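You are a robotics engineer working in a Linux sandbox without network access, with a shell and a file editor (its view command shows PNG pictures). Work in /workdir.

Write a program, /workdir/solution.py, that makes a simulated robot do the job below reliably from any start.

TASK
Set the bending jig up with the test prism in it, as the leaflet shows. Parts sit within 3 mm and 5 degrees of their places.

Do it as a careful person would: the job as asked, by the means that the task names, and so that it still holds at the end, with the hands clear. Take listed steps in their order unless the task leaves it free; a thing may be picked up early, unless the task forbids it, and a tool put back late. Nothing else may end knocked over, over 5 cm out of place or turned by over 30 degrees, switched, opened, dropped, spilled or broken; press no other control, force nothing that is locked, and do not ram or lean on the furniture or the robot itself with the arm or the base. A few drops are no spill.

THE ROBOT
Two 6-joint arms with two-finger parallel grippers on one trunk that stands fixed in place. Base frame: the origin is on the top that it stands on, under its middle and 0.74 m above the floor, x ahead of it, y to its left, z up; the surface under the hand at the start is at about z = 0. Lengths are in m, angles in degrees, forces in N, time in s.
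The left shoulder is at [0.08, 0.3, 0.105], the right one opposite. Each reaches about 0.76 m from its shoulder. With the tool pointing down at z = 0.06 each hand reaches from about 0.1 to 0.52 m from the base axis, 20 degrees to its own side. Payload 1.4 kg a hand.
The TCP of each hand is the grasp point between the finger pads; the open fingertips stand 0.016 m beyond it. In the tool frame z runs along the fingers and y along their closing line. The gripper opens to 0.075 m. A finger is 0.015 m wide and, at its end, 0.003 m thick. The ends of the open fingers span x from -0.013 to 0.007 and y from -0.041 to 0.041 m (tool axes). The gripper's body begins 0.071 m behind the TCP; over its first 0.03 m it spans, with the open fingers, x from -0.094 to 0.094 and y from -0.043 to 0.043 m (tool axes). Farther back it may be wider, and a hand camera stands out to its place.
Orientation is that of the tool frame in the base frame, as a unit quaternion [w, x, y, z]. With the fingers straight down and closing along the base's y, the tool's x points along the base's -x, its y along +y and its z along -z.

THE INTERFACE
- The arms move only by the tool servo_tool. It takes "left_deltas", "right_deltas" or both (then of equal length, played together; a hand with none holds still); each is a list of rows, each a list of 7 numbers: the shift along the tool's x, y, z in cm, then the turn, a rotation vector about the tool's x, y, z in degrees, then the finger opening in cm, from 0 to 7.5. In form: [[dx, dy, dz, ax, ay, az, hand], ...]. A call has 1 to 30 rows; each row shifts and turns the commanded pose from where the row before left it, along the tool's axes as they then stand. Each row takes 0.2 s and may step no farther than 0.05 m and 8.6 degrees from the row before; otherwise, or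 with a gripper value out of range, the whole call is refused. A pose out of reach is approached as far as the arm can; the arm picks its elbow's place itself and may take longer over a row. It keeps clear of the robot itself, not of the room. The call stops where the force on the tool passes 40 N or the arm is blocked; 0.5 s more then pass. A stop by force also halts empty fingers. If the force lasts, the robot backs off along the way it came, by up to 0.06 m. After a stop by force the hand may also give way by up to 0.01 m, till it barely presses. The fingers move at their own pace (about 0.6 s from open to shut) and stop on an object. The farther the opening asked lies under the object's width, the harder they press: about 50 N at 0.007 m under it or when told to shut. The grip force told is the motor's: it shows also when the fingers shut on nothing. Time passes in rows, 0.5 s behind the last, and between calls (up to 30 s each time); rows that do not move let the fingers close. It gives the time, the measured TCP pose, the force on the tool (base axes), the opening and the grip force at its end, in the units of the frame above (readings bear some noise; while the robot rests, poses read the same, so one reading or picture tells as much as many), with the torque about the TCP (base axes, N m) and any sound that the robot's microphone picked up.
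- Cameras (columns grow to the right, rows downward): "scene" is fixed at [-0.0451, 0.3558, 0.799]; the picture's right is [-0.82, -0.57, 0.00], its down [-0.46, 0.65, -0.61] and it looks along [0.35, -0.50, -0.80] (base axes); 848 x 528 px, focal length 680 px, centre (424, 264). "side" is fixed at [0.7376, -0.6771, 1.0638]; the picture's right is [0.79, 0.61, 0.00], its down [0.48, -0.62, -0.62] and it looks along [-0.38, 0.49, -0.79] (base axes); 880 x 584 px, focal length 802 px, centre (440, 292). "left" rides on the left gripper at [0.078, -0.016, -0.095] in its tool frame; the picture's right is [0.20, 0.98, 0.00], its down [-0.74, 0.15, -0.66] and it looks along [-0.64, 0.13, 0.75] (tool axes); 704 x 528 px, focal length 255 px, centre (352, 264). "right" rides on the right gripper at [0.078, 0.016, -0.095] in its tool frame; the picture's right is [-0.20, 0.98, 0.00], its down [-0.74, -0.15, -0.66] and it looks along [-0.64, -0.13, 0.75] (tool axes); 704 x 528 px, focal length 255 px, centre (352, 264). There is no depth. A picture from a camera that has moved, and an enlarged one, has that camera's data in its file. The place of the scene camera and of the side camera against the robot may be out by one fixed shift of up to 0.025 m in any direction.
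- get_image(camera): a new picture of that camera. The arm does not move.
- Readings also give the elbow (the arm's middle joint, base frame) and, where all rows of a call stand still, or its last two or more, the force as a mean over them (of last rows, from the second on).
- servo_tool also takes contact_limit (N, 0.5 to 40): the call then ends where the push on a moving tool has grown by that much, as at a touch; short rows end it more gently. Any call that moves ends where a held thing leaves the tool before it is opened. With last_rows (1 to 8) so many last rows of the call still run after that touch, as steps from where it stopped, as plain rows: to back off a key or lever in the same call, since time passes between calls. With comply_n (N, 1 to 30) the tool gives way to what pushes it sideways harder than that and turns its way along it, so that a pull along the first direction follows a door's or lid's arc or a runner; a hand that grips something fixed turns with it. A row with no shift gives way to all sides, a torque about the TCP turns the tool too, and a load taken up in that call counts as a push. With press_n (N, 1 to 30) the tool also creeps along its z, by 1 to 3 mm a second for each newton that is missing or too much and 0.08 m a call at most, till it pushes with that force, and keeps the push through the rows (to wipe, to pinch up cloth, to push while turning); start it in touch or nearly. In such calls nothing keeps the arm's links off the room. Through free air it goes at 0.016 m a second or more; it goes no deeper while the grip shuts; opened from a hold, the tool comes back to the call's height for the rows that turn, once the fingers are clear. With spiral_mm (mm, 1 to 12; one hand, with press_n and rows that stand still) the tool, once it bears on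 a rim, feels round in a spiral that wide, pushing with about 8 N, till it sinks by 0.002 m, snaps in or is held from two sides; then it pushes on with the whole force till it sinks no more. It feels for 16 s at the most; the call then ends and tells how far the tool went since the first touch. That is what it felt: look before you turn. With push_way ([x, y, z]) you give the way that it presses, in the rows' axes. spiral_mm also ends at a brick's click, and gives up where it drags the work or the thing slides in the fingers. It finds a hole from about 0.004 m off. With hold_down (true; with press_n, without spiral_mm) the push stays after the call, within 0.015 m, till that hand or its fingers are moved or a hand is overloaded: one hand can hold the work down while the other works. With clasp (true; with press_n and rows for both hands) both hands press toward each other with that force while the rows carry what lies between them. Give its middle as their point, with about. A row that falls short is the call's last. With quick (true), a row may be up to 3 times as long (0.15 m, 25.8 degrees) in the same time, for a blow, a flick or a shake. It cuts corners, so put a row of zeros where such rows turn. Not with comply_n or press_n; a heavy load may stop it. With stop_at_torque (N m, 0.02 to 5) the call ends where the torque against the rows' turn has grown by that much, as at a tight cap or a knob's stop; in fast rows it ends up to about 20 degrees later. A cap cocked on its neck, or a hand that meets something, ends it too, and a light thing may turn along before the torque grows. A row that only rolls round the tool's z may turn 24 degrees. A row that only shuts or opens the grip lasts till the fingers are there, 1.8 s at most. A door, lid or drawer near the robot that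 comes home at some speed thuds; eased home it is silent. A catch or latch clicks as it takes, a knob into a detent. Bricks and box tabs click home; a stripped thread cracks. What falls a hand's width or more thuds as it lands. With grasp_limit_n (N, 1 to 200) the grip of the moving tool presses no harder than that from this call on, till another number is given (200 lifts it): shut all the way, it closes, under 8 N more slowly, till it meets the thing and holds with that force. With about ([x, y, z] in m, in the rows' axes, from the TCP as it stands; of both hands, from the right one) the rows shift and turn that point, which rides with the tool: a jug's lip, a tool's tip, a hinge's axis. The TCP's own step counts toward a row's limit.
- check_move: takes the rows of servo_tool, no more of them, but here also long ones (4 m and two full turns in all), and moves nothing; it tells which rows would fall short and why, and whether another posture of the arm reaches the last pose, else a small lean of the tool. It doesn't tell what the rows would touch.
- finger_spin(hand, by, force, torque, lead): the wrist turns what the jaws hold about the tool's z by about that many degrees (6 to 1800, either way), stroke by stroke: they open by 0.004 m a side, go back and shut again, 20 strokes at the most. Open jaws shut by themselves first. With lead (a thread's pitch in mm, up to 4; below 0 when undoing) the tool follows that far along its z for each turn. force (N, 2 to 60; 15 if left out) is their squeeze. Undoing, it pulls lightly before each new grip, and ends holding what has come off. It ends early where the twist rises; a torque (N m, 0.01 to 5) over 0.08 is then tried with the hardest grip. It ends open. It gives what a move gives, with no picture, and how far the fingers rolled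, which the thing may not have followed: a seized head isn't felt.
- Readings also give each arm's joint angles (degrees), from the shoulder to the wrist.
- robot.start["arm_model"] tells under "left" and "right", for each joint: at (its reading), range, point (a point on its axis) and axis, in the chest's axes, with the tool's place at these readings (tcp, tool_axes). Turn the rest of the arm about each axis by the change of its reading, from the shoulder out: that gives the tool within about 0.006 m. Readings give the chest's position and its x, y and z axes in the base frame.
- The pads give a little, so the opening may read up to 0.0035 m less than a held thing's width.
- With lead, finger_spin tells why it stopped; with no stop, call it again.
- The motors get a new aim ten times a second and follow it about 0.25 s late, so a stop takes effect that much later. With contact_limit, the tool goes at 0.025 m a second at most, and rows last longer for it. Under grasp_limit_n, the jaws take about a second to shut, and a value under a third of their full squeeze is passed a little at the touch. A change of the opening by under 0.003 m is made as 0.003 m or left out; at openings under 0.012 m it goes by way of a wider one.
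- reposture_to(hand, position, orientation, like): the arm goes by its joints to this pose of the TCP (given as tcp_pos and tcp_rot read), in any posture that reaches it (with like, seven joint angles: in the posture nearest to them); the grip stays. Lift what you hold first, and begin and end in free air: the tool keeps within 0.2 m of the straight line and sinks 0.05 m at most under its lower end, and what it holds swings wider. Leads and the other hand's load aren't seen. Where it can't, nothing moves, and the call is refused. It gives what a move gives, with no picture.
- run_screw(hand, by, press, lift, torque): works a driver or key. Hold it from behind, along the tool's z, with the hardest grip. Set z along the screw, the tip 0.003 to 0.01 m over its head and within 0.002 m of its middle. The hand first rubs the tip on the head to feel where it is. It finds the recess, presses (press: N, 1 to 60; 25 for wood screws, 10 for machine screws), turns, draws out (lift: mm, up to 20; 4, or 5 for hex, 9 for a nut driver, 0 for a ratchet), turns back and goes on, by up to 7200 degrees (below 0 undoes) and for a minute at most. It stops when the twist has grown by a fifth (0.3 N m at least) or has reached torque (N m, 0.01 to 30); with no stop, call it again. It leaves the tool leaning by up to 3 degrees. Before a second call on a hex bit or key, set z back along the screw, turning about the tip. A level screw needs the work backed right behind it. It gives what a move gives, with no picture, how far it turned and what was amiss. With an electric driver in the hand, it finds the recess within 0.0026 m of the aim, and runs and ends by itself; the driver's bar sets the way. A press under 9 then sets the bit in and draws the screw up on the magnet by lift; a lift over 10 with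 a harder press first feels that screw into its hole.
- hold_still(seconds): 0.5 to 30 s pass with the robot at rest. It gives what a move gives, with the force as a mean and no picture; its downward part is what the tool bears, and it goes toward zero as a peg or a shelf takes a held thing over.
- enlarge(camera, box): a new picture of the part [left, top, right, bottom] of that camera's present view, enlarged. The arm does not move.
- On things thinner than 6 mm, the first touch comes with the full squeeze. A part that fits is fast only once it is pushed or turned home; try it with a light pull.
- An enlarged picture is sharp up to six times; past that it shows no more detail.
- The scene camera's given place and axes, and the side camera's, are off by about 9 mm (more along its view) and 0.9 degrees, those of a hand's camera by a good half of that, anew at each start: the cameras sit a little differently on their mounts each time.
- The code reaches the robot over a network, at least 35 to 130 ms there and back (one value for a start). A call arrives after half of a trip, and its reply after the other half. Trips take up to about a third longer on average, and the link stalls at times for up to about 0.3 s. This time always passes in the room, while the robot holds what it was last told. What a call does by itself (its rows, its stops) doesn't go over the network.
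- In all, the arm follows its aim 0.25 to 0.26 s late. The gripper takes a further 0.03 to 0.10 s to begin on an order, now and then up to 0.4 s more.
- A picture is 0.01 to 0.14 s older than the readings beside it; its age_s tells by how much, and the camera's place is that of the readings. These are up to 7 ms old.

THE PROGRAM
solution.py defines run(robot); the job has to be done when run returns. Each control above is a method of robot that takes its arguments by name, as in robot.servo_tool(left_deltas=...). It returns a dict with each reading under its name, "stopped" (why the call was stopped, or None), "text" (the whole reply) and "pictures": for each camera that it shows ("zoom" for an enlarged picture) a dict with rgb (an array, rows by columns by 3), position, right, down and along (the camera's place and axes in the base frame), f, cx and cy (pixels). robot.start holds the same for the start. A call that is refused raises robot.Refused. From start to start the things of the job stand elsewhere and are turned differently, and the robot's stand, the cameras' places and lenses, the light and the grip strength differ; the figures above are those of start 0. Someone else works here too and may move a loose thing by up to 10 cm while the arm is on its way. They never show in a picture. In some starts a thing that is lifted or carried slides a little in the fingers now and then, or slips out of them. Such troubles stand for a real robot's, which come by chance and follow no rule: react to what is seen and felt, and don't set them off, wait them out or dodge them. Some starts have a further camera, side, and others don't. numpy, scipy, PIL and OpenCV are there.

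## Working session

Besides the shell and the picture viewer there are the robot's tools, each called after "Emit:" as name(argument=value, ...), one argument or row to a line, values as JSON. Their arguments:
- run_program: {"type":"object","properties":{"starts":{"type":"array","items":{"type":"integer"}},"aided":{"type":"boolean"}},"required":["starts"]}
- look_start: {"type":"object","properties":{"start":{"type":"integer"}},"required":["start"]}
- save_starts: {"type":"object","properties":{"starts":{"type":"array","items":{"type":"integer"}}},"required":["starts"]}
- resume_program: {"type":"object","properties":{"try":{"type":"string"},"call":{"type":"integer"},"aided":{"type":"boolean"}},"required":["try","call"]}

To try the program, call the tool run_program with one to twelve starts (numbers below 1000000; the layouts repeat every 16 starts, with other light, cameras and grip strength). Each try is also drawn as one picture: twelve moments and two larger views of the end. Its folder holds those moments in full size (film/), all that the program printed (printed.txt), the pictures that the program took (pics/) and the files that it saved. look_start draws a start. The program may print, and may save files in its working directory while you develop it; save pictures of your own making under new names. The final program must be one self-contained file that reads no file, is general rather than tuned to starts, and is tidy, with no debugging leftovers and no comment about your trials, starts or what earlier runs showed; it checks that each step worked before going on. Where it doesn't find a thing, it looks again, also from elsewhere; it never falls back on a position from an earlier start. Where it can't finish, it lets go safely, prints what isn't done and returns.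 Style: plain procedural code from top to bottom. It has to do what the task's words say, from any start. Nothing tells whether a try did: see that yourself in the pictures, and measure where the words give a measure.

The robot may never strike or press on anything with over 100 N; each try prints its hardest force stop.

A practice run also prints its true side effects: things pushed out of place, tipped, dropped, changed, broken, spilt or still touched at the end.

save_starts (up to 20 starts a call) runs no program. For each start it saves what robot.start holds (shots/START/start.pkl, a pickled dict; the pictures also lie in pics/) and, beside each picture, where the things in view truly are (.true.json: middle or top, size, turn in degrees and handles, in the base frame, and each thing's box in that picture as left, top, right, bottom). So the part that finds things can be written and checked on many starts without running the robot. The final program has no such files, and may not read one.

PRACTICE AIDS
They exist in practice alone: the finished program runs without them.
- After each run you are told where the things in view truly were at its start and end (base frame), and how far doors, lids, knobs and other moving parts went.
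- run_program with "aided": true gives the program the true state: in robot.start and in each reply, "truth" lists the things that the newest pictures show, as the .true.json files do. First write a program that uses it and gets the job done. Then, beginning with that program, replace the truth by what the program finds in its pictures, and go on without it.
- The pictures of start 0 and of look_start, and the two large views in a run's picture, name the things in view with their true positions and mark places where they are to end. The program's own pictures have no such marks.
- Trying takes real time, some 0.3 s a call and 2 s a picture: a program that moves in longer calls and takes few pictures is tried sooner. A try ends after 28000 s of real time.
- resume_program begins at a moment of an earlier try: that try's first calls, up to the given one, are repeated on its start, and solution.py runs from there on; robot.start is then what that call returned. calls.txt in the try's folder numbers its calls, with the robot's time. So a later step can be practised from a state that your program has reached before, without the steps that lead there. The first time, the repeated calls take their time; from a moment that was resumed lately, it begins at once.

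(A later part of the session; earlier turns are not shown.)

```bash
cd /workdir && cat build.sh && wc -l src/*.py && cat src/1_geometry.py src/2_models.py
```

```text
#!/bin/sh
cd /workdir; cat src/*.py > solution.py; [ "$1" = final ] || cat dev/hooks.py >> solution.py; python3 -c "exec(open('solution.py').read())"; wc -l solution.py
  139 src/1_geometry.py
  231 src/2_models.py
  225 src/3_fit.py
  110 src/4_belief.py
   84 src/5_arm.py
  170 src/6_look.py
  191 src/7_plan.py
  185 src/8_job.py
 1335 total
"""Sets the bending jig up as its leaflet shows: rollers, prism, columns, crosshead, pressure pad.

Every part is found by fitting a model of its edges to the pictures. The hand cameras measure the
held part and its seat in the same picture, so the errors of the soft arms drop out.
"""
from functools import lru_cache
from itertools import product

import cv2
import numpy as np
from scipy.spatial import ConvexHull
from scipy.spatial.transform import Rotation

MM = 0.001
DEG = np.pi / 180
HANDS = ("left", "right")
UP = np.array([0.0, 0.0, 1.0])


# ---------------------------------------------------------------- frames

def turn(vector):
    return cv2.Rodrigues(np.array(vector, float))[0]


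def turn_vector(R):
    return Rotation.from_matrix(R).as_rotvec()


def about(axis, angle):
    """Rotation about the x, y or z axis (0, 1, 2), in radians."""
    i, j = (axis + 1) % 3, (axis + 2) % 3
    R = np.eye(3)
    R[i, i] = R[j, j] = np.cos(angle)
    R[j, i] = np.sin(angle)
    R[i, j] = -R[j, i]
    return R


def frame(position=(0, 0, 0), R=None):
    T = np.eye(4)
    T[:3, 3] = position
    if R is not None:
        T[:3, :3] = R
    return T


def shifted(x, y, z):
    """A shift given in mm."""
    return frame((x * MM, y * MM, z * MM))


def spun(axis, degrees):
    return frame(R=about(axis, degrees * DEG))


def inverse(T):
    return frame(-T[:3, :3].T @ T[:3, 3], T[:3, :3].T)


def moved(T, points):
    return np.asarray(points) @ T[:3, :3].T + T[:3, 3]


def raised(T, height):
    return frame((0, 0, height)) @ T


def blend(A, B, share):
    R = A[:3, :3] @ turn(share * turn_vector(A[:3, :3].T @ B[:3, :3]))
    return frame(A[:3, 3] + share * (B[:3, 3] - A[:3, 3]), R)


def gap(A, B):
    """Distance and angle between two poses."""
    return np.linalg.norm(A[:3, 3] - B[:3, 3]), np.arccos(np.clip(((A[:3, :3] * B[:3, :3]).sum() - 1) / 2, -1, 1))


def twist(A, B, pivot):
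    """The shift of a pivot and the turn that lead from pose A to pose B, along A's axes."""
    step = inverse(A) @ B
    return np.concatenate([moved(step, pivot) - pivot, turn_vector(step[:3, :3])])


def twisted(A, change, pivot):
    return A @ frame(pivot + change[:3], turn(change[3:])) @ frame(-pivot)


def unit(v):
    return v / max(np.linalg.norm(v), 1e-12)


def swing(a, b):
    """The least rotation that takes direction a to direction b."""
    axis = np.cross(a, b)
    return turn(unit(axis) * np.arctan2(np.linalg.norm(axis), a @ b))


# ---------------------------------------------------------------- arm kinematics
# Joints, alike for both arms: pan, shoulder, elbow, wrist pitch, wrist yaw, roll.

UPPER_ARM, FOREARM, WRIST_LINK, ELBOW_BEND = 0.264, 0.2522, 0.074, 13.76 * DEG
WRIST_TO_TCP = np.array([0.044, 0.0, 0.1663])
ROOT = {"left": np.array([0.06, 0.3, 0.105]), "right": np.array([0.06, -0.3, 0.105])}
LOWEST = np.array([-140, -80, 20, -86, -85, -116]) * DEG
HIGHEST = np.array([140, 112, 168, 86.5, 85, 116]) * DEG
DOWN = np.diag([-1.0, 1.0, -1.0])


def tool_pose(hand, q):
    pan = about(2, q[0])
    slope = q[1] + q[2] - ELBOW_BEND
    out = 0.02 + UPPER_ARM * np.sin(q[1]) + FOREARM * np.sin(slope)
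    up = UPPER_ARM * np.cos(q[1]) + FOREARM * np.cos(slope)
    link = pan @ about(1, q[1] + q[2] + q[3])
    R = link @ about(0, q[4]) @ about(2, q[5])
    return frame(ROOT[hand] + pan @ [out, 0, up] + link[:, 2] * WRIST_LINK + R @ WRIST_TO_TCP, R)


def joints_for(hand, T):
    """Joint angles for a tool pose; out of reach, the elbow's angle falls below its range."""
    w = T[:3, 3] - T[:3, :3] @ WRIST_TO_TCP - ROOT[hand]
    pan = np.arctan2(w[1], w[0])
    M = about(2, -pan) @ T[:3, :3]
    pitch = np.arctan2(M[0, 2], M[2, 2]) % (2 * np.pi)
    out = np.hypot(w[0], w[1]) - 0.02 - WRIST_LINK * np.sin(pitch)
    up = w[2] - WRIST_LINK * np.cos(pitch)
    cosine = (out ** 2 + up ** 2 - UPPER_ARM ** 2 - FOREARM ** 2) / (2 * UPPER_ARM * FOREARM)
    bend = np.arccos(min(max(cosine, -1), 1))
    shoulder = np.arctan2(out, up) - np.arctan2(FOREARM * np.sin(bend), UPPER_ARM + FOREARM * np.cos(bend))
    elbow = bend + ELBOW_BEND
    return np.array([pan, shoulder, elbow, pitch - shoulder - elbow,
                     -np.arctan2(M[1, 2], np.hypot(M[0, 2], M[2, 2])), np.arctan2(M[1, 0], M[1, 1])])


def joint_room(q):
    return min((q - LOWEST).min(), (HIGHEST - q).min())


# ---------------------------------------------------------------- models (measures in mm)
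# A model has edges and coloured spots to be matched with pictures, and convex solids that hide
# things and are in the way.

# Lightness and blueness against the table's, each with its tolerance.
COLOURS = {"table": (-0.05, 0.2, 0.0, 0.07), "slate": (-0.45, 0.22, 0.22, 0.09), "grey": (-0.45, 0.22, 0.11, 0.08),
           "stone": (0.12, 0.16, -0.03, 0.06), "blue": (-0.35, 0.35, 0.85, 0.3), "brass": (-0.35, 0.4, -0.45, 0.22),
           "print": (-0.65, 0.3, 0.25, 0.2), "steel": (-0.25, 0.45, 0.06, 0.1)}


def convex(points):
    points = np.asarray(points, float)
    middle = (points.min(0) + points.max(0)) / 2
    return {"planes": np.unique(ConvexHull(points).equations.round(6), axis=0), "middle": middle,
            "radius": np.linalg.norm(points - middle, axis=1).max(), "corners": points}


def empty_model():
    return {"lines": [], "rings": [], "flanks": [], "solids": [], "spots": [], "colours": []}


def rectangle(x0, x1, y0, y1, z):
    return [(x0, y0, z), (x1, y0, z), (x1, y1, z), (x0, y1, z)]


def circle(count):
    angles = np.arange(count) * 2 * np.pi / count
    return np.stack([np.cos(angles), np.sin(angles), 0 * angles], 1)


def add_loft(model, loops, faint=()):
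    """A solid through some loops of corners; the faint loops give no edges."""
    loops = [np.array(loop, float) * MM for loop in loops]
    for k, loop in enumerate(loops):
        if k not in faint:
            model["lines"] += zip(loop, np.roll(loop, 1, axis=0))
    for lower, upper in zip(loops, loops[1:]):
        model["lines"] += zip(lower, upper)
    model["solids"].append(convex(np.vstack(loops)))


def add_box(model, x0, x1, y0, y1, z0, z1, faint=()):
    add_loft(model, [rectangle(x0, x1, y0, y1, z0), rectangle(x0, x1, y0, y1, z1)], faint)


def add_turned(model, x, y, profile, bore=None, faint=()):
    """A round solid from (radius, height) pairs, with the mouth of a bore in its top."""
    profile = np.array(profile, float) * MM
    foot = np.array([x, y, 0]) * MM
    model["rings"] += [(foot + z * UP, r) for k, (r, z) in enumerate(profile) if k not in faint]
    if bore:
        model["rings"].append((foot + profile[-1, 1] * UP, bore * MM))
    model["flanks"] += [(foot, lower, upper) for lower, upper in zip(profile, profile[1:])]
    model["solids"].append(convex(np.vstack([foot + z * UP + r * circle(16) for r, z in profile])))


def add_hull(model, points):
    """A solid that gives no edges."""
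    model["solids"].append(convex(np.array(points, float) * MM))


def add_spots(model, colour, points):
    for point in points:
        model["spots"].append(np.array(point, float) * MM)
        model["colours"].append(list(COLOURS).index(colour))


def along(a, b, step):
    """Points along a line, and its direction at each."""
    count = int(np.linalg.norm(b - a) / step + 0.45)
    return a + np.outer((np.arange(count) + 0.5) / max(count, 1), b - a), np.tile(unit(b - a), (count, 1))


def probes(solid, step):
    """A solid's corners, and points along its edges."""
    hull = ConvexHull(solid["corners"])
    points = [hull.points[hull.vertices]]
    for face, (corners, neighbours) in enumerate(zip(hull.simplices, hull.neighbors)):
        for k, other in enumerate(neighbours):
            if other > face and hull.equations[face, :3] @ hull.equations[other, :3] < 0.999:
                points.append(along(*hull.points[np.delete(corners, k)], step)[0])
    return np.vstack(points)


def finished(model, step, probe_step=8):
    pieces = [(np.zeros((0, 3)),) * 2] + [along(a, b, step * MM) for a, b in model["lines"]]
    for centre, radius in model["rings"]:
        spokes = circle(int(9 * radius / (step * MM)))
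        pieces.append((centre + radius * spokes, np.cross(UP, spokes)))
    solids = model["solids"]
    corners = np.vstack([solid["corners"] for solid in solids])
    model.update(points=np.vstack([p for p, _ in pieces]), tangents=np.vstack([t for _, t in pieces]),
                 spots=np.array(model["spots"]), colours=np.array(model["colours"]), step=step * MM,
                 corners=corners[ConvexHull(corners).vertices], low=corners.min(0), high=corners.max(0),
                 middle=(corners.min(0) + corners.max(0)) / 2, radius=np.linalg.norm(np.ptp(corners, axis=0)) / 2,
                 probes=np.vstack([probes(solid, probe_step * MM) for solid in solids]),
                 planes=np.vstack([solid["planes"] for solid in solids]),
                 first_planes=np.cumsum([0] + [len(solid["planes"]) for solid in solids[:-1]]))
    return model


def base_model():
    model = empty_model()
    add_box(model, -99.5, 99.5, -79.5, 79.5, 2.5, 17.5)
    for s in (1, -1):
        add_turned(model, 0, 58 * s, [(13.95, 18), (13.95, 40)], bore=8.7)
        add_spots(model, "brass", 11.5 * circle(6) + (0, 58 * s, 40))
        add_turned(model, 86.5 * s, 0, [(5, 18), (5, 48.5), (1.5, 52)], faint=[0])
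        x = 50 * s
        add_box(model, x - 3.9, x + 3.9, -33, 33, 18, 29.8, faint=[0])
        for t in (1, -1):
            add_loft(model, [rectangle(x - 14, x + 14, t * inner, t * 39, z)
                             for inner, z in ((33, 18), (33, 44.5), (35.5, 48))], faint=[1])
            for k in (1, -1):
                add_loft(model, [rectangle(x + k * side, x + k * 14, t * inner, t * 33, z)
                                 for side, inner, z in ((5.5, 21.5, 18), (5.5, 21.5, 44.5), (8, 24.5, 48))], faint=[1])
    add_spots(model, "slate", product((-88, -55, 55, 88), (-68, 68), [18]))
    add_spots(model, "slate", product((-88, 88), (-35, 35), [18]))
    return finished(model, 2)


def board_model():
    model = empty_model()
    add_box(model, -104.6, 104.6, -59.7, 59.7, 0.3, 7.6)
    for s in (1, -1):
        add_turned(model, -60, 35 * s, [(12.95, 8), (12.95, 32)], bore=8.5)
        for x in (20, 75):
            for k in (1, -1):
                add_box(model, x + 6 * k, x + 8.9 * k, 23.1 * s, 28.9 * s, 8, 21.8)
    for x in (20, 75):
        add_hull(model, rectangle(x - 4, x + 4, -30, 30, 8) + rectangle(x - 4, x + 4, -30, 30, 16))
    add_spots(model, "grey", product((-95, -20, 47, 95), (-50, 0, 50), [8]))
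    add_spots(model, "table", [*product((-70, 0, 70), (-78, 78), [0]), (-123, 0, 0), (123, 0, 0)])
    return finished(model, 2)


def rod_model(radius, length, chamfer):
    model = empty_model()
    half = length / 2
    add_turned(model, 0, 0, [(radius - chamfer, -half), (radius, chamfer - half),
                             (radius, half - chamfer), (radius - chamfer, half)])
    add_spots(model, "steel", [(0, 0, k * half / 4) for k in range(-3, 4)])
    return finished(model, 1.2, 15)


def prism_model():
    model = empty_model()
    add_box(model, -80, 80, -19.8, 19.8, -19.8, 19.8)
    add_spots(model, "stone", product((-70, -35, 0, 35, 70), (-10, 10), [20]))
    return finished(model, 2)


def crosshead_model():
    model = empty_model()
    add_box(model, -45.7, 45.7, -15.5, 15.5, 16, 31.8)
    add_turned(model, 0, 0, [(14.5, 32), (14.5, 39)], bore=11.1)
    for s in (1, -1):
        add_turned(model, 58 * s, 0, [(15.45, 0.1), (15.45, 32)], bore=7.25)
        add_box(model, 34.2 * s, 41.9 * s, -15.6, 15.6, 0, 16, faint=[1])
    add_spots(model, "blue", [*product((-42, -28, 28, 42), (-9, 9), [30]), (-69, 0, 30), (69, 0, 30)])
    return finished(model, 1.5)


def pad_model():
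    model = empty_model()
    add_turned(model, 0, 0, [(17, 8.5), (17, 19.5), (14.5, 22)])
    add_turned(model, 0, 0, [(8, 0), (9.2, 1.5), (9.2, 8.5)], faint=[1, 2])
    add_spots(model, "grey", 9 * circle(8) + (0, 0, 20))
    add_spots(model, "table", 36 * circle(8) + (0, 0, 12))
    return finished(model, 1)


def leaflet_model():
    model = empty_model()
    face = frame((0, -96.5, 4), about(0, 60 * DEG))
    add_loft(model, [moved(face, rectangle(-210, 210, 0, 300, z)) for z in (-4, 0)], faint=[0])
    add_loft(model, [moved(face, rectangle(107, 198, 27, 100, z)) for z in (-1, 0.1)], faint=[0])
    add_hull(model, rectangle(-210, 210, -90, 96, 0) + rectangle(-150, 150, 0, 40, 150))
    dark = [(118, 38), (185, 38), (118, 88), (185, 88), (-170, 183), (-130, 180), (25, 55), (75, 50)]
    blank = [(20, 282), (90, 282), (170, 282), (-150, 148), (-50, 146), (50, 120), (-130, 225), (50, 18)]
    add_spots(model, "print", moved(face, [(u, v, 0.2) for u, v in dark]))
    add_spots(model, "stone", moved(face, [(u, v, 0.2) for u, v in blank]))
    return finished(model, 4, 20)


def stand_model():
    """The mast and the arms' feet."""
    model = empty_model()
    for x, y, radius, height in ((0, 0, 60, 500), (60, 300, 55, 170), (60, -300, 55, 170)):
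        add_hull(model, np.vstack([radius * circle(10) + (x, y, z) for z in (0, height)]))
    return finished(model, 4, 25)


def add_fingers(model, opening):
    for s in (1, -1):
        front, back, outer, heel, knee = [(np.array(line) + [0, opening / 2, 0]) * [1, s, 1] for line in (
            [(7.1, 0.05, 15.5), (7.25, 0.05, 1.7), (7.2, 3.35, -52)],
            [(-3.8, 0.05, 15.5), (-16.3, 0.05, 1.7), (-31.5, 1.1, -15), (-46.7, 2.1, -32), (-55, 2.7, -41.5)],
            [(6.9, 2.8, 15.9), (7.1, 7.65, -11.7), (7, 23.7, -50)],
            [(7, 29, -62), (7, 4, -62), (7, 29, -72), (7, 4, -72), (-80, 4, -70), (-80, 25, -70)],
            [(7.2, 0.9, -11.7), (-28.5, 0.9, -11.7), (-28.5, 6, -11.7)])]
        for line in (front, back, outer, np.array([front[0], back[0]]), np.array([front[0], outer[0]])):
            model["lines"] += zip(line * MM, line[1:] * MM)
        add_hull(model, np.vstack([front[:2], back[:2], outer[:2], knee, back[0] + [0, 2.7 * s, 0]]))
        add_hull(model, np.vstack([knee, outer[1:], front[2], back[2:], heel]))


@lru_cache(64)
def finger_model(opening):
    """What a hand's camera sees of that hand, in the tool frame."""
    model = empty_model()
    add_fingers(model, opening)
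    add_hull(model, rectangle(-90, -2, -50, 50, -68) + rectangle(-90, -2, -50, 50, -150))
    return finished(model, 1, 50)


@lru_cache(64)
def hand_model(opening):
    """The room that fingers, body, camera and wrist take up, in the tool frame."""
    model = empty_model()
    add_fingers(model, opening)
    add_hull(model, rectangle(-94, 94, -45, 45, -71) + rectangle(-94, 98, -50, 50, -125))
    add_hull(model, np.vstack([95 * circle(8) + (-44, 0, z) for z in (-125, -215)]))
    return finished(model, 20, 10)


MODELS = {"base": base_model(), "board": board_model(), "roller": rod_model(5, 64, 0.8),
          "column": rod_model(7, 110, 2.1), "prism": prism_model(), "crosshead": crosshead_model(),
          "pad": pad_model(), "leaflet": leaflet_model(), "stand": stand_model()}
```

```bash
cd /workdir && cat src/3_fit.py src/4_belief.py
```

```text
# ---------------------------------------------------------------- fitting models to pictures
# Poses in this section are in the camera's frame; screens are (model, pose) pairs that may hide things.

def pixels(picture, points):
    depth = np.maximum(points[..., 2], 1e-4)
    return np.stack([picture["cx"] + picture["f"] * points[..., 0] / depth,
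                     picture["cy"] + picture["f"] * points[..., 1] / depth], -1)


def tones(picture, blur):
    if blur not in picture:
        picture[blur] = cv2.GaussianBlur(np.log(picture["rgb"].astype(np.float32) + 25), (0, 0), blur)
    return picture[blur]


def outline(model, eye):
    """Points and tangents of the fixed edges, and of the round parts' contours as seen from the eye."""
    pieces = [(model["points"], model["tangents"])]
    for foot, (r0, z0), (r1, z1) in model["flanks"]:
        e = eye - foot
        cosine = (r0 + (r1 - r0) / (z1 - z0) * (e[2] - z0)) / max(np.hypot(e[0], e[1]), 1e-9)
        if abs(cosine) < 1:
            for s in (1, -1):
                spoke = about(2, np.arctan2(e[1], e[0]) + s * np.arccos(cosine))[:, 0]
                pieces.append(along(foot + r0 * spoke + z0 * UP, foot + r1 * spoke + z1 * UP, model["step"]))
    return np.vstack([p for p, _ in pieces]), np.vstack([t for _, t in pieces])


def hidden(model, eye, points, grow):
    """Which points lie behind or inside the model's solids, grown by so much."""
    covered = np.zeros(len(points), bool)
    rays = points - eye
    lengths = (rays * rays).sum(1)
    for solid in model["solids"]:
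        towards = solid["middle"] - eye
        reach = rays @ towards
        share = np.clip(reach / lengths, 0, 1)
        near = ~covered & (towards @ towards - share * (2 * reach - share * lengths) < (solid["radius"] + abs(grow)) ** 2)
        if near.any():
            normals, offsets = solid["planes"][:, :3], solid["planes"][:, 3] - grow
            a, b = normals @ eye + offsets, points[near] @ normals.T + offsets
            cut = a / np.where(np.abs(a - b) < 1e-12, 1e-12, a - b)
            enter = np.where(a > 0, np.where(b > 0, 2, cut), 0).max(1)
            covered[near] = enter < np.where((a <= 0) & (b > 0), cut, 1).min(1)
    return covered


def in_view(picture, points, screens):
    """Which points the picture shows."""
    spots = pixels(picture, points)
    rows, columns = picture["rgb"].shape[:2]
    shown = (points[:, 2] > 0.03) & (spots > 3).all(1) & (spots < [columns - 3, rows - 3]).all(1)
    for model, pose in screens:
        back = inverse(pose)
        shown[shown] = ~hidden(model, back[:3, 3], moved(back, points[shown]), 0.4 * MM)
    return shown


def own_edges(picture, model, pose, most=None):
    """The edge points that the model doesn't hide itself, and the edge's normal in the picture at each."""
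    eye = inverse(pose)[:3, 3]
    points, tangents = outline(model, eye)
    if most and len(points) > most:
        some = np.linspace(0, len(points) - 1, most).astype(int)
        points, tangents = points[some], tangents[some]
    shown = ~hidden(model, eye, points, -0.2 * MM)
    points, tangents = points[shown], tangents[shown]
    seen = moved(pose, points)
    runs = (pixels(picture, moved(pose, points + 1e-4 * tangents)) - pixels(picture, seen)) / 1e-4
    lengths = np.linalg.norm(runs, axis=1)
    keep = (seen[:, 2] > 0.01) & (lengths * seen[:, 2] > 0.2 * picture["f"])
    return points[keep], runs[keep, ::-1] * [-1, 1] / lengths[keep, None]


def visible_edges(picture, model, pose, screens):
    points, normals = own_edges(picture, model, pose)
    shown = in_view(picture, moved(pose, points), screens)
    return points[shown], normals[shown], shown.sum() / max(len(shown), 1)


def edges_across(picture, spots, normals, reach):
    """Offsets and strengths (0 to 1) of the strongest steps in colour along each normal."""
    blur = 0.8 if reach <= 8 else 1.3 if reach <= 20 else 2.2
    step = 0.7 * blur
    offsets = np.arange(-int(reach / step) - 3, int(reach / step) + 4) * step
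    profile = 0
    for side in (-2 * blur, 0, 2 * blur):
        at = (spots + side * normals[:, ::-1] * [1, -1])[:, None] + normals[:, None] * offsets[None, :, None]
        at = (at - 0.5).astype(np.float32)
        profile = profile + cv2.remap(tones(picture, blur), at[..., 0], at[..., 1], cv2.INTER_LINEAR,
                                      borderMode=cv2.BORDER_REPLICATE) / 3
    slope = np.linalg.norm(profile[:, 2:] - profile[:, :-2], axis=2)
    a, b, c = slope[:, :-2], slope[:, 1:-1], slope[:, 2:]
    peaks = np.where((b > a) & (b >= c), b, 0)
    places = offsets[2:-2] + 0.5 * step * (a - c) / np.minimum(a - 2 * b + c, -1e-6)
    best = np.argsort(-peaks, axis=1)[:, :4]
    peaks = np.take_along_axis(peaks, best, 1)
    return np.where(peaks > 0, np.take_along_axis(places, best, 1), 0), peaks ** 2 / (peaks ** 2 + 0.06 ** 2)


def fit(picture, model, expected, doubt, screens, start, spreads):
    """Moves the model from a start pose till its edges lie on those of the picture.

    `doubt` is the covariance of the expected pose, as a twist about the model's middle; `spreads` are
    the search widths in mm. Gives the pose and its covariance, the share of the edges that are in
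    view, and as a score the share of these that was found.
    """
    pivot, pose, stiffness = model["middle"], start, np.linalg.inv(doubt)
    for spread in spreads:
        points, normals, share = visible_edges(picture, model, pose, screens)
        if len(points) < 12:
            return {"pose": start, "doubt": doubt, "share": 0.0, "score": 0.0}
        spots = pixels(picture, moved(pose, points))
        scale = MM * picture["f"] / np.median(moved(pose, points)[:, 2])
        width = max(spread * scale, 0.7)
        offsets, strengths = edges_across(picture, spots, normals, 2.5 * width + 1)
        for narrowing in (1, 1, 1, 0.7, 0.7):
            seen = moved(pose, points)
            misses = offsets - ((pixels(picture, seen) - spots) * normals).sum(1)[:, None]
            likely = strengths * np.exp(-0.5 * (misses / (narrowing * width)) ** 2)
            weights = likely.sum(1) / (likely.sum(1) + 0.25) * np.sqrt(likely.max(1)) / (8 * width ** 2)
            across = np.column_stack([normals, -(normals * seen[:, :2]).sum(1) / seen[:, 2]])
            across = across * picture["f"] / seen[:, 2:] @ pose[:3, :3]
            rows = np.hstack([across, np.cross(points - pivot, across)])
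            firmness = stiffness + (rows.T * weights) @ rows
            pull = (rows.T * weights) @ ((likely * misses).sum(1) / (likely.sum(1) + 1e-9))
            pose = twisted(pose, np.linalg.solve(firmness, pull - stiffness @ twist(expected, pose, pivot)), pivot)
    found = (strengths * np.exp(-0.5 * (misses / max(0.5 * scale, 1.0)) ** 2)).max(1)
    return {"pose": pose, "doubt": np.linalg.inv(firmness), "share": share, "score": found.mean()}


# ---------------------------------------------------------------- searching pictures

EDGE_WAYS = 8


def table_grid(picture, camera, screens, step):
    """For a grid of pixels: where their rays meet the table, and whether a screen is in between."""
    rows, columns = picture["rgb"].shape[:2]
    u, v = np.meshgrid(np.arange(step / 2, columns, step), np.arange(step / 2, rows, step))
    rays = np.stack([(u - picture["cx"]) / picture["f"], (v - picture["cy"]) / picture["f"], 1 + 0 * u], -1)
    ends = (rays * (camera[2, 3] / np.maximum(-rays @ camera[2, :3], 0.05))[..., None]).reshape(-1, 3)
    return moved(camera, ends).reshape(rays.shape), in_view(picture, ends, screens).reshape(u.shape)


def colour_maps(picture, camera, screens):
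    """How well each pixel matches each of COLOURS."""
    if "colours" not in picture:
        places, shown = table_grid(picture, camera, screens, 8)
        shown &= (np.abs(places[..., 0] - 0.35) < 0.35) & (np.abs(places[..., 1]) < 0.55)
        samples = tones(picture, 0.8)[4::8, 4::8][:shown.shape[0], :shown.shape[1]]
        samples = samples[shown] if shown.sum() > 20 else samples.reshape(-1, 3)
        samples = samples[samples.sum(1) >= np.percentile(samples.sum(1), 55)]
        tint = tones(picture, 0.8) - np.median(samples, 0)
        light, blue = tint.mean(2), tint[..., 2] - tint[..., 0]
        picture["colours"] = np.array([np.exp(-0.5 * (((light - l) / dl) ** 2 + ((blue - b) / db) ** 2))
                                       for l, dl, b, db in COLOURS.values()])
    return picture["colours"]


def colour_match(picture, model, pose, screens):
    """How well the picture's colours agree with the model's spots; colour_maps must have been made."""
    seen = moved(pose, model["spots"])
    shown = in_view(picture, seen, screens)
    columns, rows = pixels(picture, seen[shown]).astype(int).T
    return (picture["colours"][model["colours"][shown], rows, columns].sum() + 0.4) / (shown.sum() + 1)


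def answer_maps(picture, camera, screens, shrink):
    """Shrunken maps, side by side, of the edges in each direction and of each colour."""
    def small(image):
        return cv2.resize(image, None, fx=1 / shrink, fy=1 / shrink, interpolation=cv2.INTER_AREA)

    image = small(tones(picture, 0.8))
    gx, gy = cv2.Sobel(image, -1, 1, 0) / 4, cv2.Sobel(image, -1, 0, 1) / 4
    power = (gx * gx + gy * gy).sum(2)
    way = np.arctan2(2 * (gx * gy).sum(2), (gx * gx - gy * gy).sum(2)) / 2
    edges = np.array([power / (power + 0.15 ** 2) * np.cos(way - k * np.pi / EDGE_WAYS) ** 6 for k in range(EDGE_WAYS)])
    edges = np.array([cv2.GaussianBlur(cv2.dilate(e, np.ones((3, 3))), (0, 0), 0.9) for e in edges.astype(np.float32)])
    edges = 1.5 * (edges - 0.6 * edges.mean(0))
    maps = np.concatenate([edges, [small(c) for c in colour_maps(picture, camera, screens)]])
    shown = cv2.resize(table_grid(picture, camera, screens, 8)[1].astype(np.float32), image.shape[1::-1])
    return np.hstack(maps * shown + 0.2 * (1 - shown)), image.shape[1]


def search(picture, camera, screens, model, rests, centre, reach, step):
    """The most promising poses, in the world, of a model that is shifted about from any of the rests.

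    The rests are poses at the origin; the model is tried every `step` within `reach` (x, y) of `centre`.
    """
    back, maps, found = inverse(camera), {}, []
    size = min(0.45 * np.linalg.norm(camera[:3, 3] - centre), 60 * step)
    counts = np.ceil(2 * np.array(reach) / size).astype(int)
    halves = np.array(reach) / counts
    shifts = np.array(list(product(*[np.linspace(-h, h, int(2 * h / step) + 2) for h in halves], [0])))
    offsets = (shifts @ back[:3, :3].T).astype(np.float32)
    for i, j in product(*map(range, counts)):
        tile = centre + np.append(halves * (2 * np.array([i, j]) + 1) - reach, 0)
        if not in_view(picture, moved(back, tile + shifts[::7]), []).any():
            continue
        shrink = 1.4 ** max(0, round(np.log(0.45 * step * picture["f"] / max(moved(back, tile)[2], 0.08)) / np.log(1.4)))
        if shrink not in maps:
            maps[shrink] = answer_maps(picture, camera, screens, shrink)
        answers, width = maps[shrink]
        for rest in rests:
            pose = back @ frame(tile) @ rest
            points, normals = own_edges(picture, model, pose, 220)
            if len(points) < 12:
                continue
            ways = np.round(np.arctan2(normals[:, 1], normals[:, 0]) / np.pi * EDGE_WAYS) % EDGE_WAYS
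            channels = np.concatenate([ways, EDGE_WAYS + model["colours"]]).astype(np.float32)
            seen = moved(pose, np.vstack([points, model["spots"]])).astype(np.float32)
            zoom = np.float32(picture["f"] / shrink) / np.maximum(seen[:, 2:] + offsets[:, 2], 0.02)
            u = np.clip((seen[:, :1] + offsets[:, 0]) * zoom + np.float32(picture["cx"] / shrink - 0.5), 0, width - 1)
            v = (seen[:, 1:2] + offsets[:, 1]) * zoom + np.float32(picture["cy"] / shrink - 0.5)
            values = cv2.remap(answers, u + channels[:, None] * width, v, cv2.INTER_NEAREST, borderMode=cv2.BORDER_REPLICATE)
            scores = values[:len(points)].mean(0) * (0.25 + values[len(points):].mean(0))
            found.append((scores.max(), frame(tile + shifts[scores.argmax()]) @ rest))
    best = []
    for _, pose in sorted(found, key=lambda entry: -entry[0]):
        if len(best) < 4 and all(gap(pose, other)[0] > 3 * step or gap(pose, other)[1] > 20 * DEG for other in best):
            best.append(pose)
    return best


# ---------------------------------------------------------------- what is known
# One Kalman filter holds the errors of both arms and of the fixed cameras, and the places of all
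# things on the table. Other things ride on the board, on the base or in a hand.

ORDER = ("roller 1", "roller 2", "prism", "column 1", "column 2", "crosshead", "pad")
FIXED_CAMERAS = ("scene", "side")
# An arm's errors: lasting and passing joint offsets, then the shift and the tilt of its foot.
ARM_DOUBT = np.array([1, 1, 1, 2.2, 1.6, 2.2, *[0.2] * 6, 0.6, 0.3, 0.2, 0.7, 1.1]) * DEG
CAMERA_DOUBT = np.array([15 * MM] * 3 + [0.7 * DEG] * 3)
PLACE_DOUBT = np.array([40 * MM, 40 * MM, 20 * DEG])
MODEL_DOUBT = np.diag(np.array([0.3 * MM] * 3 + [0.2 * DEG] * 3) ** 2)
DOUBTS = {**dict.fromkeys(HANDS, ARM_DOUBT), **dict.fromkeys(FIXED_CAMERAS, CAMERA_DOUBT),
          **dict.fromkeys(("base", "board", "leaflet") + ORDER, PLACE_DOUBT)}
SLOTS = dict(zip(DOUBTS, np.split(np.arange(sum(map(len, DOUBTS.values()))), np.cumsum([*map(len, DOUBTS.values())]))))

rig = {}
arms = {}
belief = {}
things = {}


class Mishap(Exception):
    """A step that did not work."""


def kind(name):
    return name.split()[0]


def model_of(name):
    return MODELS[kind(name)]


def arm_errors(hand, state):
    errors = (belief["mean"] if state is None else state)[SLOTS[hand]]
    foot = frame(ROOT[hand] + errors[12:15], turn([errors[15], errors[16], 0])) @ frame(-ROOT[hand])
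    return errors[:6] + errors[6:12], foot


def true_tool(hand, joints=None, state=None):
    offsets, foot = arm_errors(hand, state)
    return foot @ tool_pose(hand, (arms[hand]["joints"] if joints is None else joints) + offsets)


def joints_to(hand, pose):
    offsets, foot = arm_errors(hand, None)
    return joints_for(hand, inverse(foot) @ pose) - offsets


def camera_pose(picture, state=None):
    camera = picture["camera"]
    if camera in HANDS:
        return true_tool(camera, picture["joints"], state) @ arms[camera]["mount"]
    return twisted(picture["given"], (belief["mean"] if state is None else state)[SLOTS[camera]], np.zeros(3))


def pose_of(name, state=None):
    on, local = things[name]["on"], things[name]["local"]
    if on == "table":
        x, y, yaw = (belief["mean"] if state is None else state)[SLOTS[name]]
        return frame((x, y, 0), about(2, yaw)) @ local
    return (true_tool(on, state=state) if on in HANDS else pose_of(on, state)) @ local


def fade(slot, spread, kept=0.0):
    """Lets the filter forget all but a share of what it knows of some of its figures."""
    belief["mean"][slot] *= kept
    belief["doubt"][slot, :] *= kept
    belief["doubt"][:, slot] *= kept
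    belief["doubt"][slot, slot] += (1 - kept ** 2) * spread ** 2


def put_on_table(name, pose):
    things[name] = {"on": "table", "local": frame((0, 0, pose[2, 3]), pose[:3, :3])}
    fade(SLOTS[name], PLACE_DOUBT)
    belief["mean"][SLOTS[name][:2]] = pose[:2, 3]


def expectation(name, picture, state):
    """The pose of a thing on the table in a camera's frame, its slopes by the filter's figures, and its doubt."""
    def seen(figures):
        return inverse(camera_pose(picture, figures)) @ pose_of(name, figures)

    expected = seen(state)
    slopes = np.zeros((6, len(state)))
    for k in (*SLOTS[picture["camera"]], *SLOTS[name]):
        slopes[:, k] = twist(expected, seen(state + 1e-5 * (np.arange(len(state)) == k)), model_of(name)["middle"]) / 1e-5
    return expected, slopes, slopes @ belief["doubt"] @ slopes.T + MODEL_DOUBT


def learn(name, picture, result):
    """Takes the fit of a thing on the table into the filter."""
    state = belief["mean"]
    for _ in range(3):
        expected, slopes, doubt = expectation(name, picture, state)
        gain = belief["doubt"] @ slopes.T @ np.linalg.inv(doubt)
        news = twist(expected, result["pose"], model_of(name)["middle"]) + slopes @ (state - belief["mean"])
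        state = belief["mean"] + gain @ news
    left = np.eye(len(state)) - gain @ slopes
    belief.update(mean=state, doubt=left @ belief["doubt"] @ left.T + gain @ (MODEL_DOUBT + result["doubt"]) @ gain.T)


def obstacles(but=()):
    return [(MODELS["stand"], np.eye(4))] + [(model_of(name), pose_of(name)) for name in things if name not in but]


def held_by(hand):
    return [name for name in things if things[name]["on"] == hand]
```

```bash
cd /workdir && cat src/5_arm.py src/6_look.py
```

```text
# ---------------------------------------------------------------- moving the arms
# A joint trails its command by its friction, and its link trails the joint by the play of its gear.

FRICTION = np.array([0.17, 0.45, 0.38, 0.25, 0.3, 0.25]) * DEG
GEAR_PLAY = np.array([0.13, 0.03, 0.02, 0.03, 0.07, 0.09]) * DEG
JOINT_SIGNS = {"left": np.array([-1, 1, 1, 1, -1, -1]), "right": np.ones(6)}
WIDE_OPEN = 75


def take_readings(reply):
    for hand, arm in arms.items():
        angles = (np.array(reply[hand + "_joint angles"])[[0, 1, 3, 4, 5, 6]] - [0, 0, 0, 0, 90, 0]) * DEG
        told = frame(R=Rotation.from_quat(np.roll(reply[hand + "_tcp_rot"], -1)).as_matrix())
        pose = blend(told, tool_pose(hand, angles * JOINT_SIGNS[hand]), 0.5)
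        motors = joints_for(hand, frame(reply[hand + "_tcp_pos"], pose[:3, :3]))
        change = motors - arm.get("motors", motors)
        joints = np.clip(arm.get("joints", motors), motors - GEAR_PLAY, motors + GEAR_PLAY)
        fade(SLOTS[hand][6:12], ARM_DOUBT[6:12], np.exp(-np.abs(change).max() / (25 * DEG)))
        arm.update(motors=motors, joints=joints, width=reply[hand + "_gripper_width"] / MM)


def forget_command(hand):
    arms[hand].update(command=arms[hand]["motors"], way=np.zeros(6))


def follow(hand, path):
    """Leads the arm's links through these joint angles, one row each."""
    arm = arms[hand]
    here, way, command = arm["joints"], arm["way"], arm["command"]
    rows = []
    for joints in path:
        moving = np.abs(joints - here) > 0.04 * DEG
        new_way = np.where(moving, np.sign(joints - here), way)
        new_command = command + moving * (joints - here) + (new_way - way) * (FRICTION + GEAR_PLAY)
        new_command = np.clip(new_command, LOWEST - DEG, HIGHEST + DEG)
        step = inverse(tool_pose(hand, command)) @ tool_pose(hand, new_command)
        rows.append([*(step[:3, 3] * 100), *(turn_vector(step[:3, :3]) / DEG), arm["opening"] / 10])
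        here, way, command = np.where(moving, joints, here), new_way, new_command
    for first in range(0, len(rows), 30):
        reply = rig["robot"].servo_tool(**{hand + "_deltas": np.array(rows[first:first + 30]).tolist()})
        take_readings(reply)
        if reply["stopped"]:
            forget_command(hand)
            raise Mishap(f"the {hand} arm was stopped: {reply['stopped']}")
    arm.update(command=command, way=way)
    if np.abs(command - arm["motors"]).max() > 5 * DEG:
        forget_command(hand)


def paced(hand, joints_at, step):
    """Rows along a way, given as joint angles for shares from 0 to 1, that start and end gently."""
    poses = [tool_pose(hand, joints_at(share)) for share in np.linspace(0, 1, 13)]
    pace = 12 * np.max([gap(A, B) for A, B in zip(poses, poses[1:])], 0) / [step, 170 * DEG * step]
    shares = np.linspace(0, 1, int(1.5 * pace.max()) + 3)[1:]
    return [joints_at(share) for share in shares ** 2 * (3 - 2 * shares)]


def swing_through(hand, corners):
    follow(hand, [joints for a, b in zip(corners, corners[1:]) if np.abs(a - b).max() > 0.1 * DEG
                  for joints in paced(hand, lambda share: a + share * (b - a), 38 * MM)] + [corners[-1]])


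def glide(hand, goal, step=15 * MM):
    """Moves the tool in a straight line, by at most `step` in a row."""
    start = true_tool(hand)
    if joint_room(joints_to(hand, goal)) < -1.5 * DEG:
        raise Mishap(f"the {hand} arm can't reach that far")
    follow(hand, paced(hand, lambda share: joints_to(hand, blend(start, goal, share)), step) + [joints_to(hand, goal)])


def settle(hand, goal, tolerance=0.5 * MM):
    """Moves the tool to a pose close by, and makes up for what friction has left over."""
    for _ in range(5):
        distance, angle = gap(true_tool(hand), goal)
        if distance + angle * 40 * MM < tolerance + 0.1 * MM:
            return
        glide(hand, goal)


def set_fingers(hand, opening):
    arms[hand]["opening"] = opening
    follow(hand, [arms[hand]["joints"]] * 3)


# ---------------------------------------------------------------- looking

MOUNTS = {"left": frame((0.078, -0.016, -0.0945), turn(np.array([-34.31, -27.97, 74.7]) * DEG)),
          "right": frame((0.078, 0.016, -0.095), turn(np.array([-29.48, -36.21, 96.83]) * DEG))}
SEARCH_STEP = {"base": 5, "board": 5, "leaflet": 9, "prism": 4, "crosshead": 4, "pad": 3, "roller": 3, "column": 3}
SEARCH_TURNS = {"base": np.arange(-90, 90, 6), "board": np.arange(-180, 180, 6), "leaflet": np.arange(-44, 45, 4), "pad": [0]}
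TABLE_MIDDLE, TABLE_REACH = np.array([0.36, 0, 0]), (0.32, 0.58)
FOUND = 0.5


def links_model(hand):
    """A rough shape of an arm as it stands."""
    model = empty_model()
    pan, shoulder = arms[hand]["joints"][:2]
    elbow = ROOT[hand] + about(2, pan) @ [0.02 + UPPER_ARM * np.sin(shoulder), 0, UPPER_ARM * np.cos(shoulder)]
    wrist = moved(true_tool(hand), -WRIST_TO_TCP) + WRIST_LINK * UP
    cube = np.array(list(product((-40, 40), repeat=3)))
    for a, b in ((ROOT[hand], elbow), (elbow, wrist)):
        add_hull(model, np.vstack([a / MM + cube, b / MM + cube]))
    return model


def as_picture(shot, camera):
    u, _, v = np.linalg.svd(np.stack([shot["right"], shot["down"], shot["along"]], 1))
    picture = {key: shot[key] for key in ("rgb", "f", "cx", "cy")}
    picture.update(camera=camera, given=frame(shot["position"], u @ v))
    if camera in HANDS:
        picture.update(joints=arms[camera]["joints"], fingers=finger_model(round(arms[camera]["width"])))
    else:
        picture["arms"] = [body for hand in HANDS for body in (
            (links_model(hand), np.eye(4)), (hand_model(WIDE_OPEN), true_tool(hand)))]
    return picture


def shoot(camera, focus=None):
    """A new picture, enlarged to show the points of the world in `focus` if that is given."""
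    if focus is not None:
        lens = rig["robot"].start["pictures"][camera]
        size = np.array(lens["rgb"].shape[1::-1])
        spots = np.clip(pixels(lens, moved(inverse(camera_pose(as_picture(lens, camera))), focus)), 0, size)
        half = size * np.clip((np.ptp(spots, axis=0) / size).max() + 0.08, 0.3, 1) / 2
        if half[0] < 0.42 * size[0]:
            middle = np.clip((spots.min(0) + spots.max(0)) / 2, half, size - half)
            box = np.round([*(middle - half), *(middle + half)]).astype(int).tolist()
            return as_picture(rig["robot"].enlarge(camera=camera, box=box)["pictures"]["zoom"], camera)
    return as_picture(rig["robot"].get_image(camera=camera)["pictures"][camera], camera)


def screens_for(picture, name):
    """All that may hide the named thing, in the camera's frame."""
    back = inverse(camera_pose(picture))
    screens = [(model, back @ pose) for model, pose in obstacles([name]) + picture.get("arms", [])]
    if picture["camera"] in HANDS:
        screens.append((picture["fingers"], inverse(arms[picture["camera"]]["mount"])))
    return screens


def best_fit(picture, model, expected, doubt, screens, starts, enough=0.6):
    """Fits a model from one start after the other, till one does well."""
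    best = None
    for start in starts:
        result = fit(picture, model, expected, doubt, screens, start, (4, 2.5, 1.5, 0.8, 0.5))
        if best is None or result["score"] > best["score"]:
            best = result
        if best["score"] > enough:
            break
    return fit(picture, model, expected, doubt, screens, best["pose"], (0.5, 0.3))


def scattered(model, expected, doubt, count):
    """The expected pose, and others such as the doubt allows."""
    draws = np.random.default_rng(0).normal(size=(count, 6)) * np.linspace(0, 1.5, count)[:, None] ** 0.5
    return (twisted(expected, change, model["middle"]) for change in draws @ np.linalg.cholesky(doubt).T)


def doubt_about(local, pivot, shifts, turns):
    """The doubt of a pose that may be out by so many mm and degrees along the axes it is given in."""
    R = local[:3, :3].T
    slopes = np.block([[R, R @ np.cross(moved(local, pivot), np.eye(3))], [0 * R, R]])
    return (slopes * np.concatenate([np.array(shifts) * MM, np.array(turns) * DEG]) ** 2) @ slopes.T


def calibrate_camera(hand):
    """Finds how the hand's camera sits by looking at the fingers."""
    picture = shoot(hand, moved(true_tool(hand), MM * np.array(list(product((-30, 8), (-52, 52), (-20, 18))))))
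    model, expected = picture["fingers"], inverse(MOUNTS[hand])
    doubt = doubt_about(expected, model["middle"], (5, 5, 5), (0.35, 0.35, 0.35))
    result = best_fit(picture, model, expected, doubt, [], scattered(model, expected, doubt, 14), 0.75)
    if result["score"] > FOUND:
        arms[hand]["mount"] = inverse(result["pose"])
    return result["score"] > FOUND


def candidates(name, picture, rests, centre, reach):
    """Places on the table where the picture may show a thing, the best first, each with its merit."""
    model, camera, screens = model_of(name), camera_pose(picture), screens_for(picture, name)
    back, others = inverse(camera), obstacles([name] + [n for n in things if things[n]["on"] in (name, *HANDS)])
    found = []
    for pose in search(picture, camera, screens, model, rests, centre, reach, SEARCH_STEP[kind(name)] * MM):
        if clearance([(model, pose)], others) > -15 * MM:
            doubt = doubt_about(frame(R=pose[:3, :3]), np.zeros(3), (8, 8, 10), (2, 2, 6))
            result = fit(picture, model, back @ pose, doubt, screens, back @ pose, (4, 2.5, 1.5, 1))
            colours = colour_match(picture, model, result["pose"], screens)
            merit = result["score"] * min(1, 0.45 + 0.8 * colours) * min(1, 0.5 + result["share"])
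            found.append({"merit": merit, "pose": pose, "seen": result["pose"], "picture": picture})
    return sorted(found, key=lambda entry: -entry["merit"])


def sight(name, picture, starts=None):
    """Looks for a thing on the table about where it is expected, and learns from it."""
    model, screens = model_of(name), screens_for(picture, name)
    expected, _, doubt = expectation(name, picture, belief["mean"])
    result = best_fit(picture, model, expected, doubt, screens, starts or [expected])
    blur = np.sqrt(np.trace(doubt[:3, :3]))
    if not starts and (result["score"] < 0.6 or blur > 6 * MM):
        pose = pose_of(name)
        rests = [spun(2, yaw) @ frame((0, 0, pose[2, 3]), pose[:3, :3]) for yaw in (-10, -5, 0, 5, 10)]
        near = candidates(name, picture, rests, pose[:3, 3] * [1, 1, 0], (2 * blur + 10 * MM,) * 2)
        other = best_fit(picture, model, expected, doubt, screens, [entry["seen"] for entry in near[:2]] or [expected])
        result = max(result, other, key=lambda entry: entry["score"])
    change = twist(expected, result["pose"], model["middle"])
    if result["score"] < FOUND or result["share"] < 0.12 or change @ np.linalg.solve(doubt, change) > 60:
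        return False
    learn(name, picture, result)
    return True


def adopt(name, entry):
    """Takes a candidate for the thing's new place, if it stands a closer look."""
    before = things.get(name), belief["mean"].copy(), belief["doubt"].copy()
    put_on_table(name, entry["pose"])
    if sight(name, entry["picture"], [entry["seen"]]):
        return True
    things[name], belief["mean"], belief["doubt"] = before
    if not things[name]:
        del things[name]
    return False


def turned_rests(name, pose):
    turns = SEARCH_TURNS.get(kind(name), np.arange(-90, 90, 6))
    return [spun(2, yaw) @ frame((0, 0, pose[2, 3]), pose[:3, :3]) for yaw in turns]


def sight_or_seek(name, picture):
    """Looks for a thing on the table where it is expected, and else as far round as it may have been moved."""
    if sight(name, picture):
        return True
    pose = pose_of(name)
    found = candidates(name, picture, turned_rests(name, pose), pose[:3, 3] * [1, 1, 0], (0.13, 0.13))
    return bool(found) and found[0]["merit"] > FOUND and adopt(name, found[0])


def measure(name, picture, shifts, turns, tries=12):
    """Measures how a thing sits on what it rides on; it may be out by so much along that one's axes."""
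    model, local = model_of(name), things[name]["local"]
    expected = inverse(camera_pose(picture)) @ pose_of(name)
    pivot = model["middle"] - (0 if things[name]["on"] in HANDS else local[:3, :3].T @ moved(local, model["middle"]))
    doubt = doubt_about(local, pivot, shifts, turns)
    result = best_fit(picture, model, expected, doubt, screens_for(picture, name), scattered(model, expected, doubt, tries))
    if result["score"] < FOUND:
        return False
    things[name]["local"] = local @ inverse(expected) @ result["pose"]
    return True


def box_around(point, half):
    return point + half * np.array(list(product((-1, 1), repeat=3)))
```

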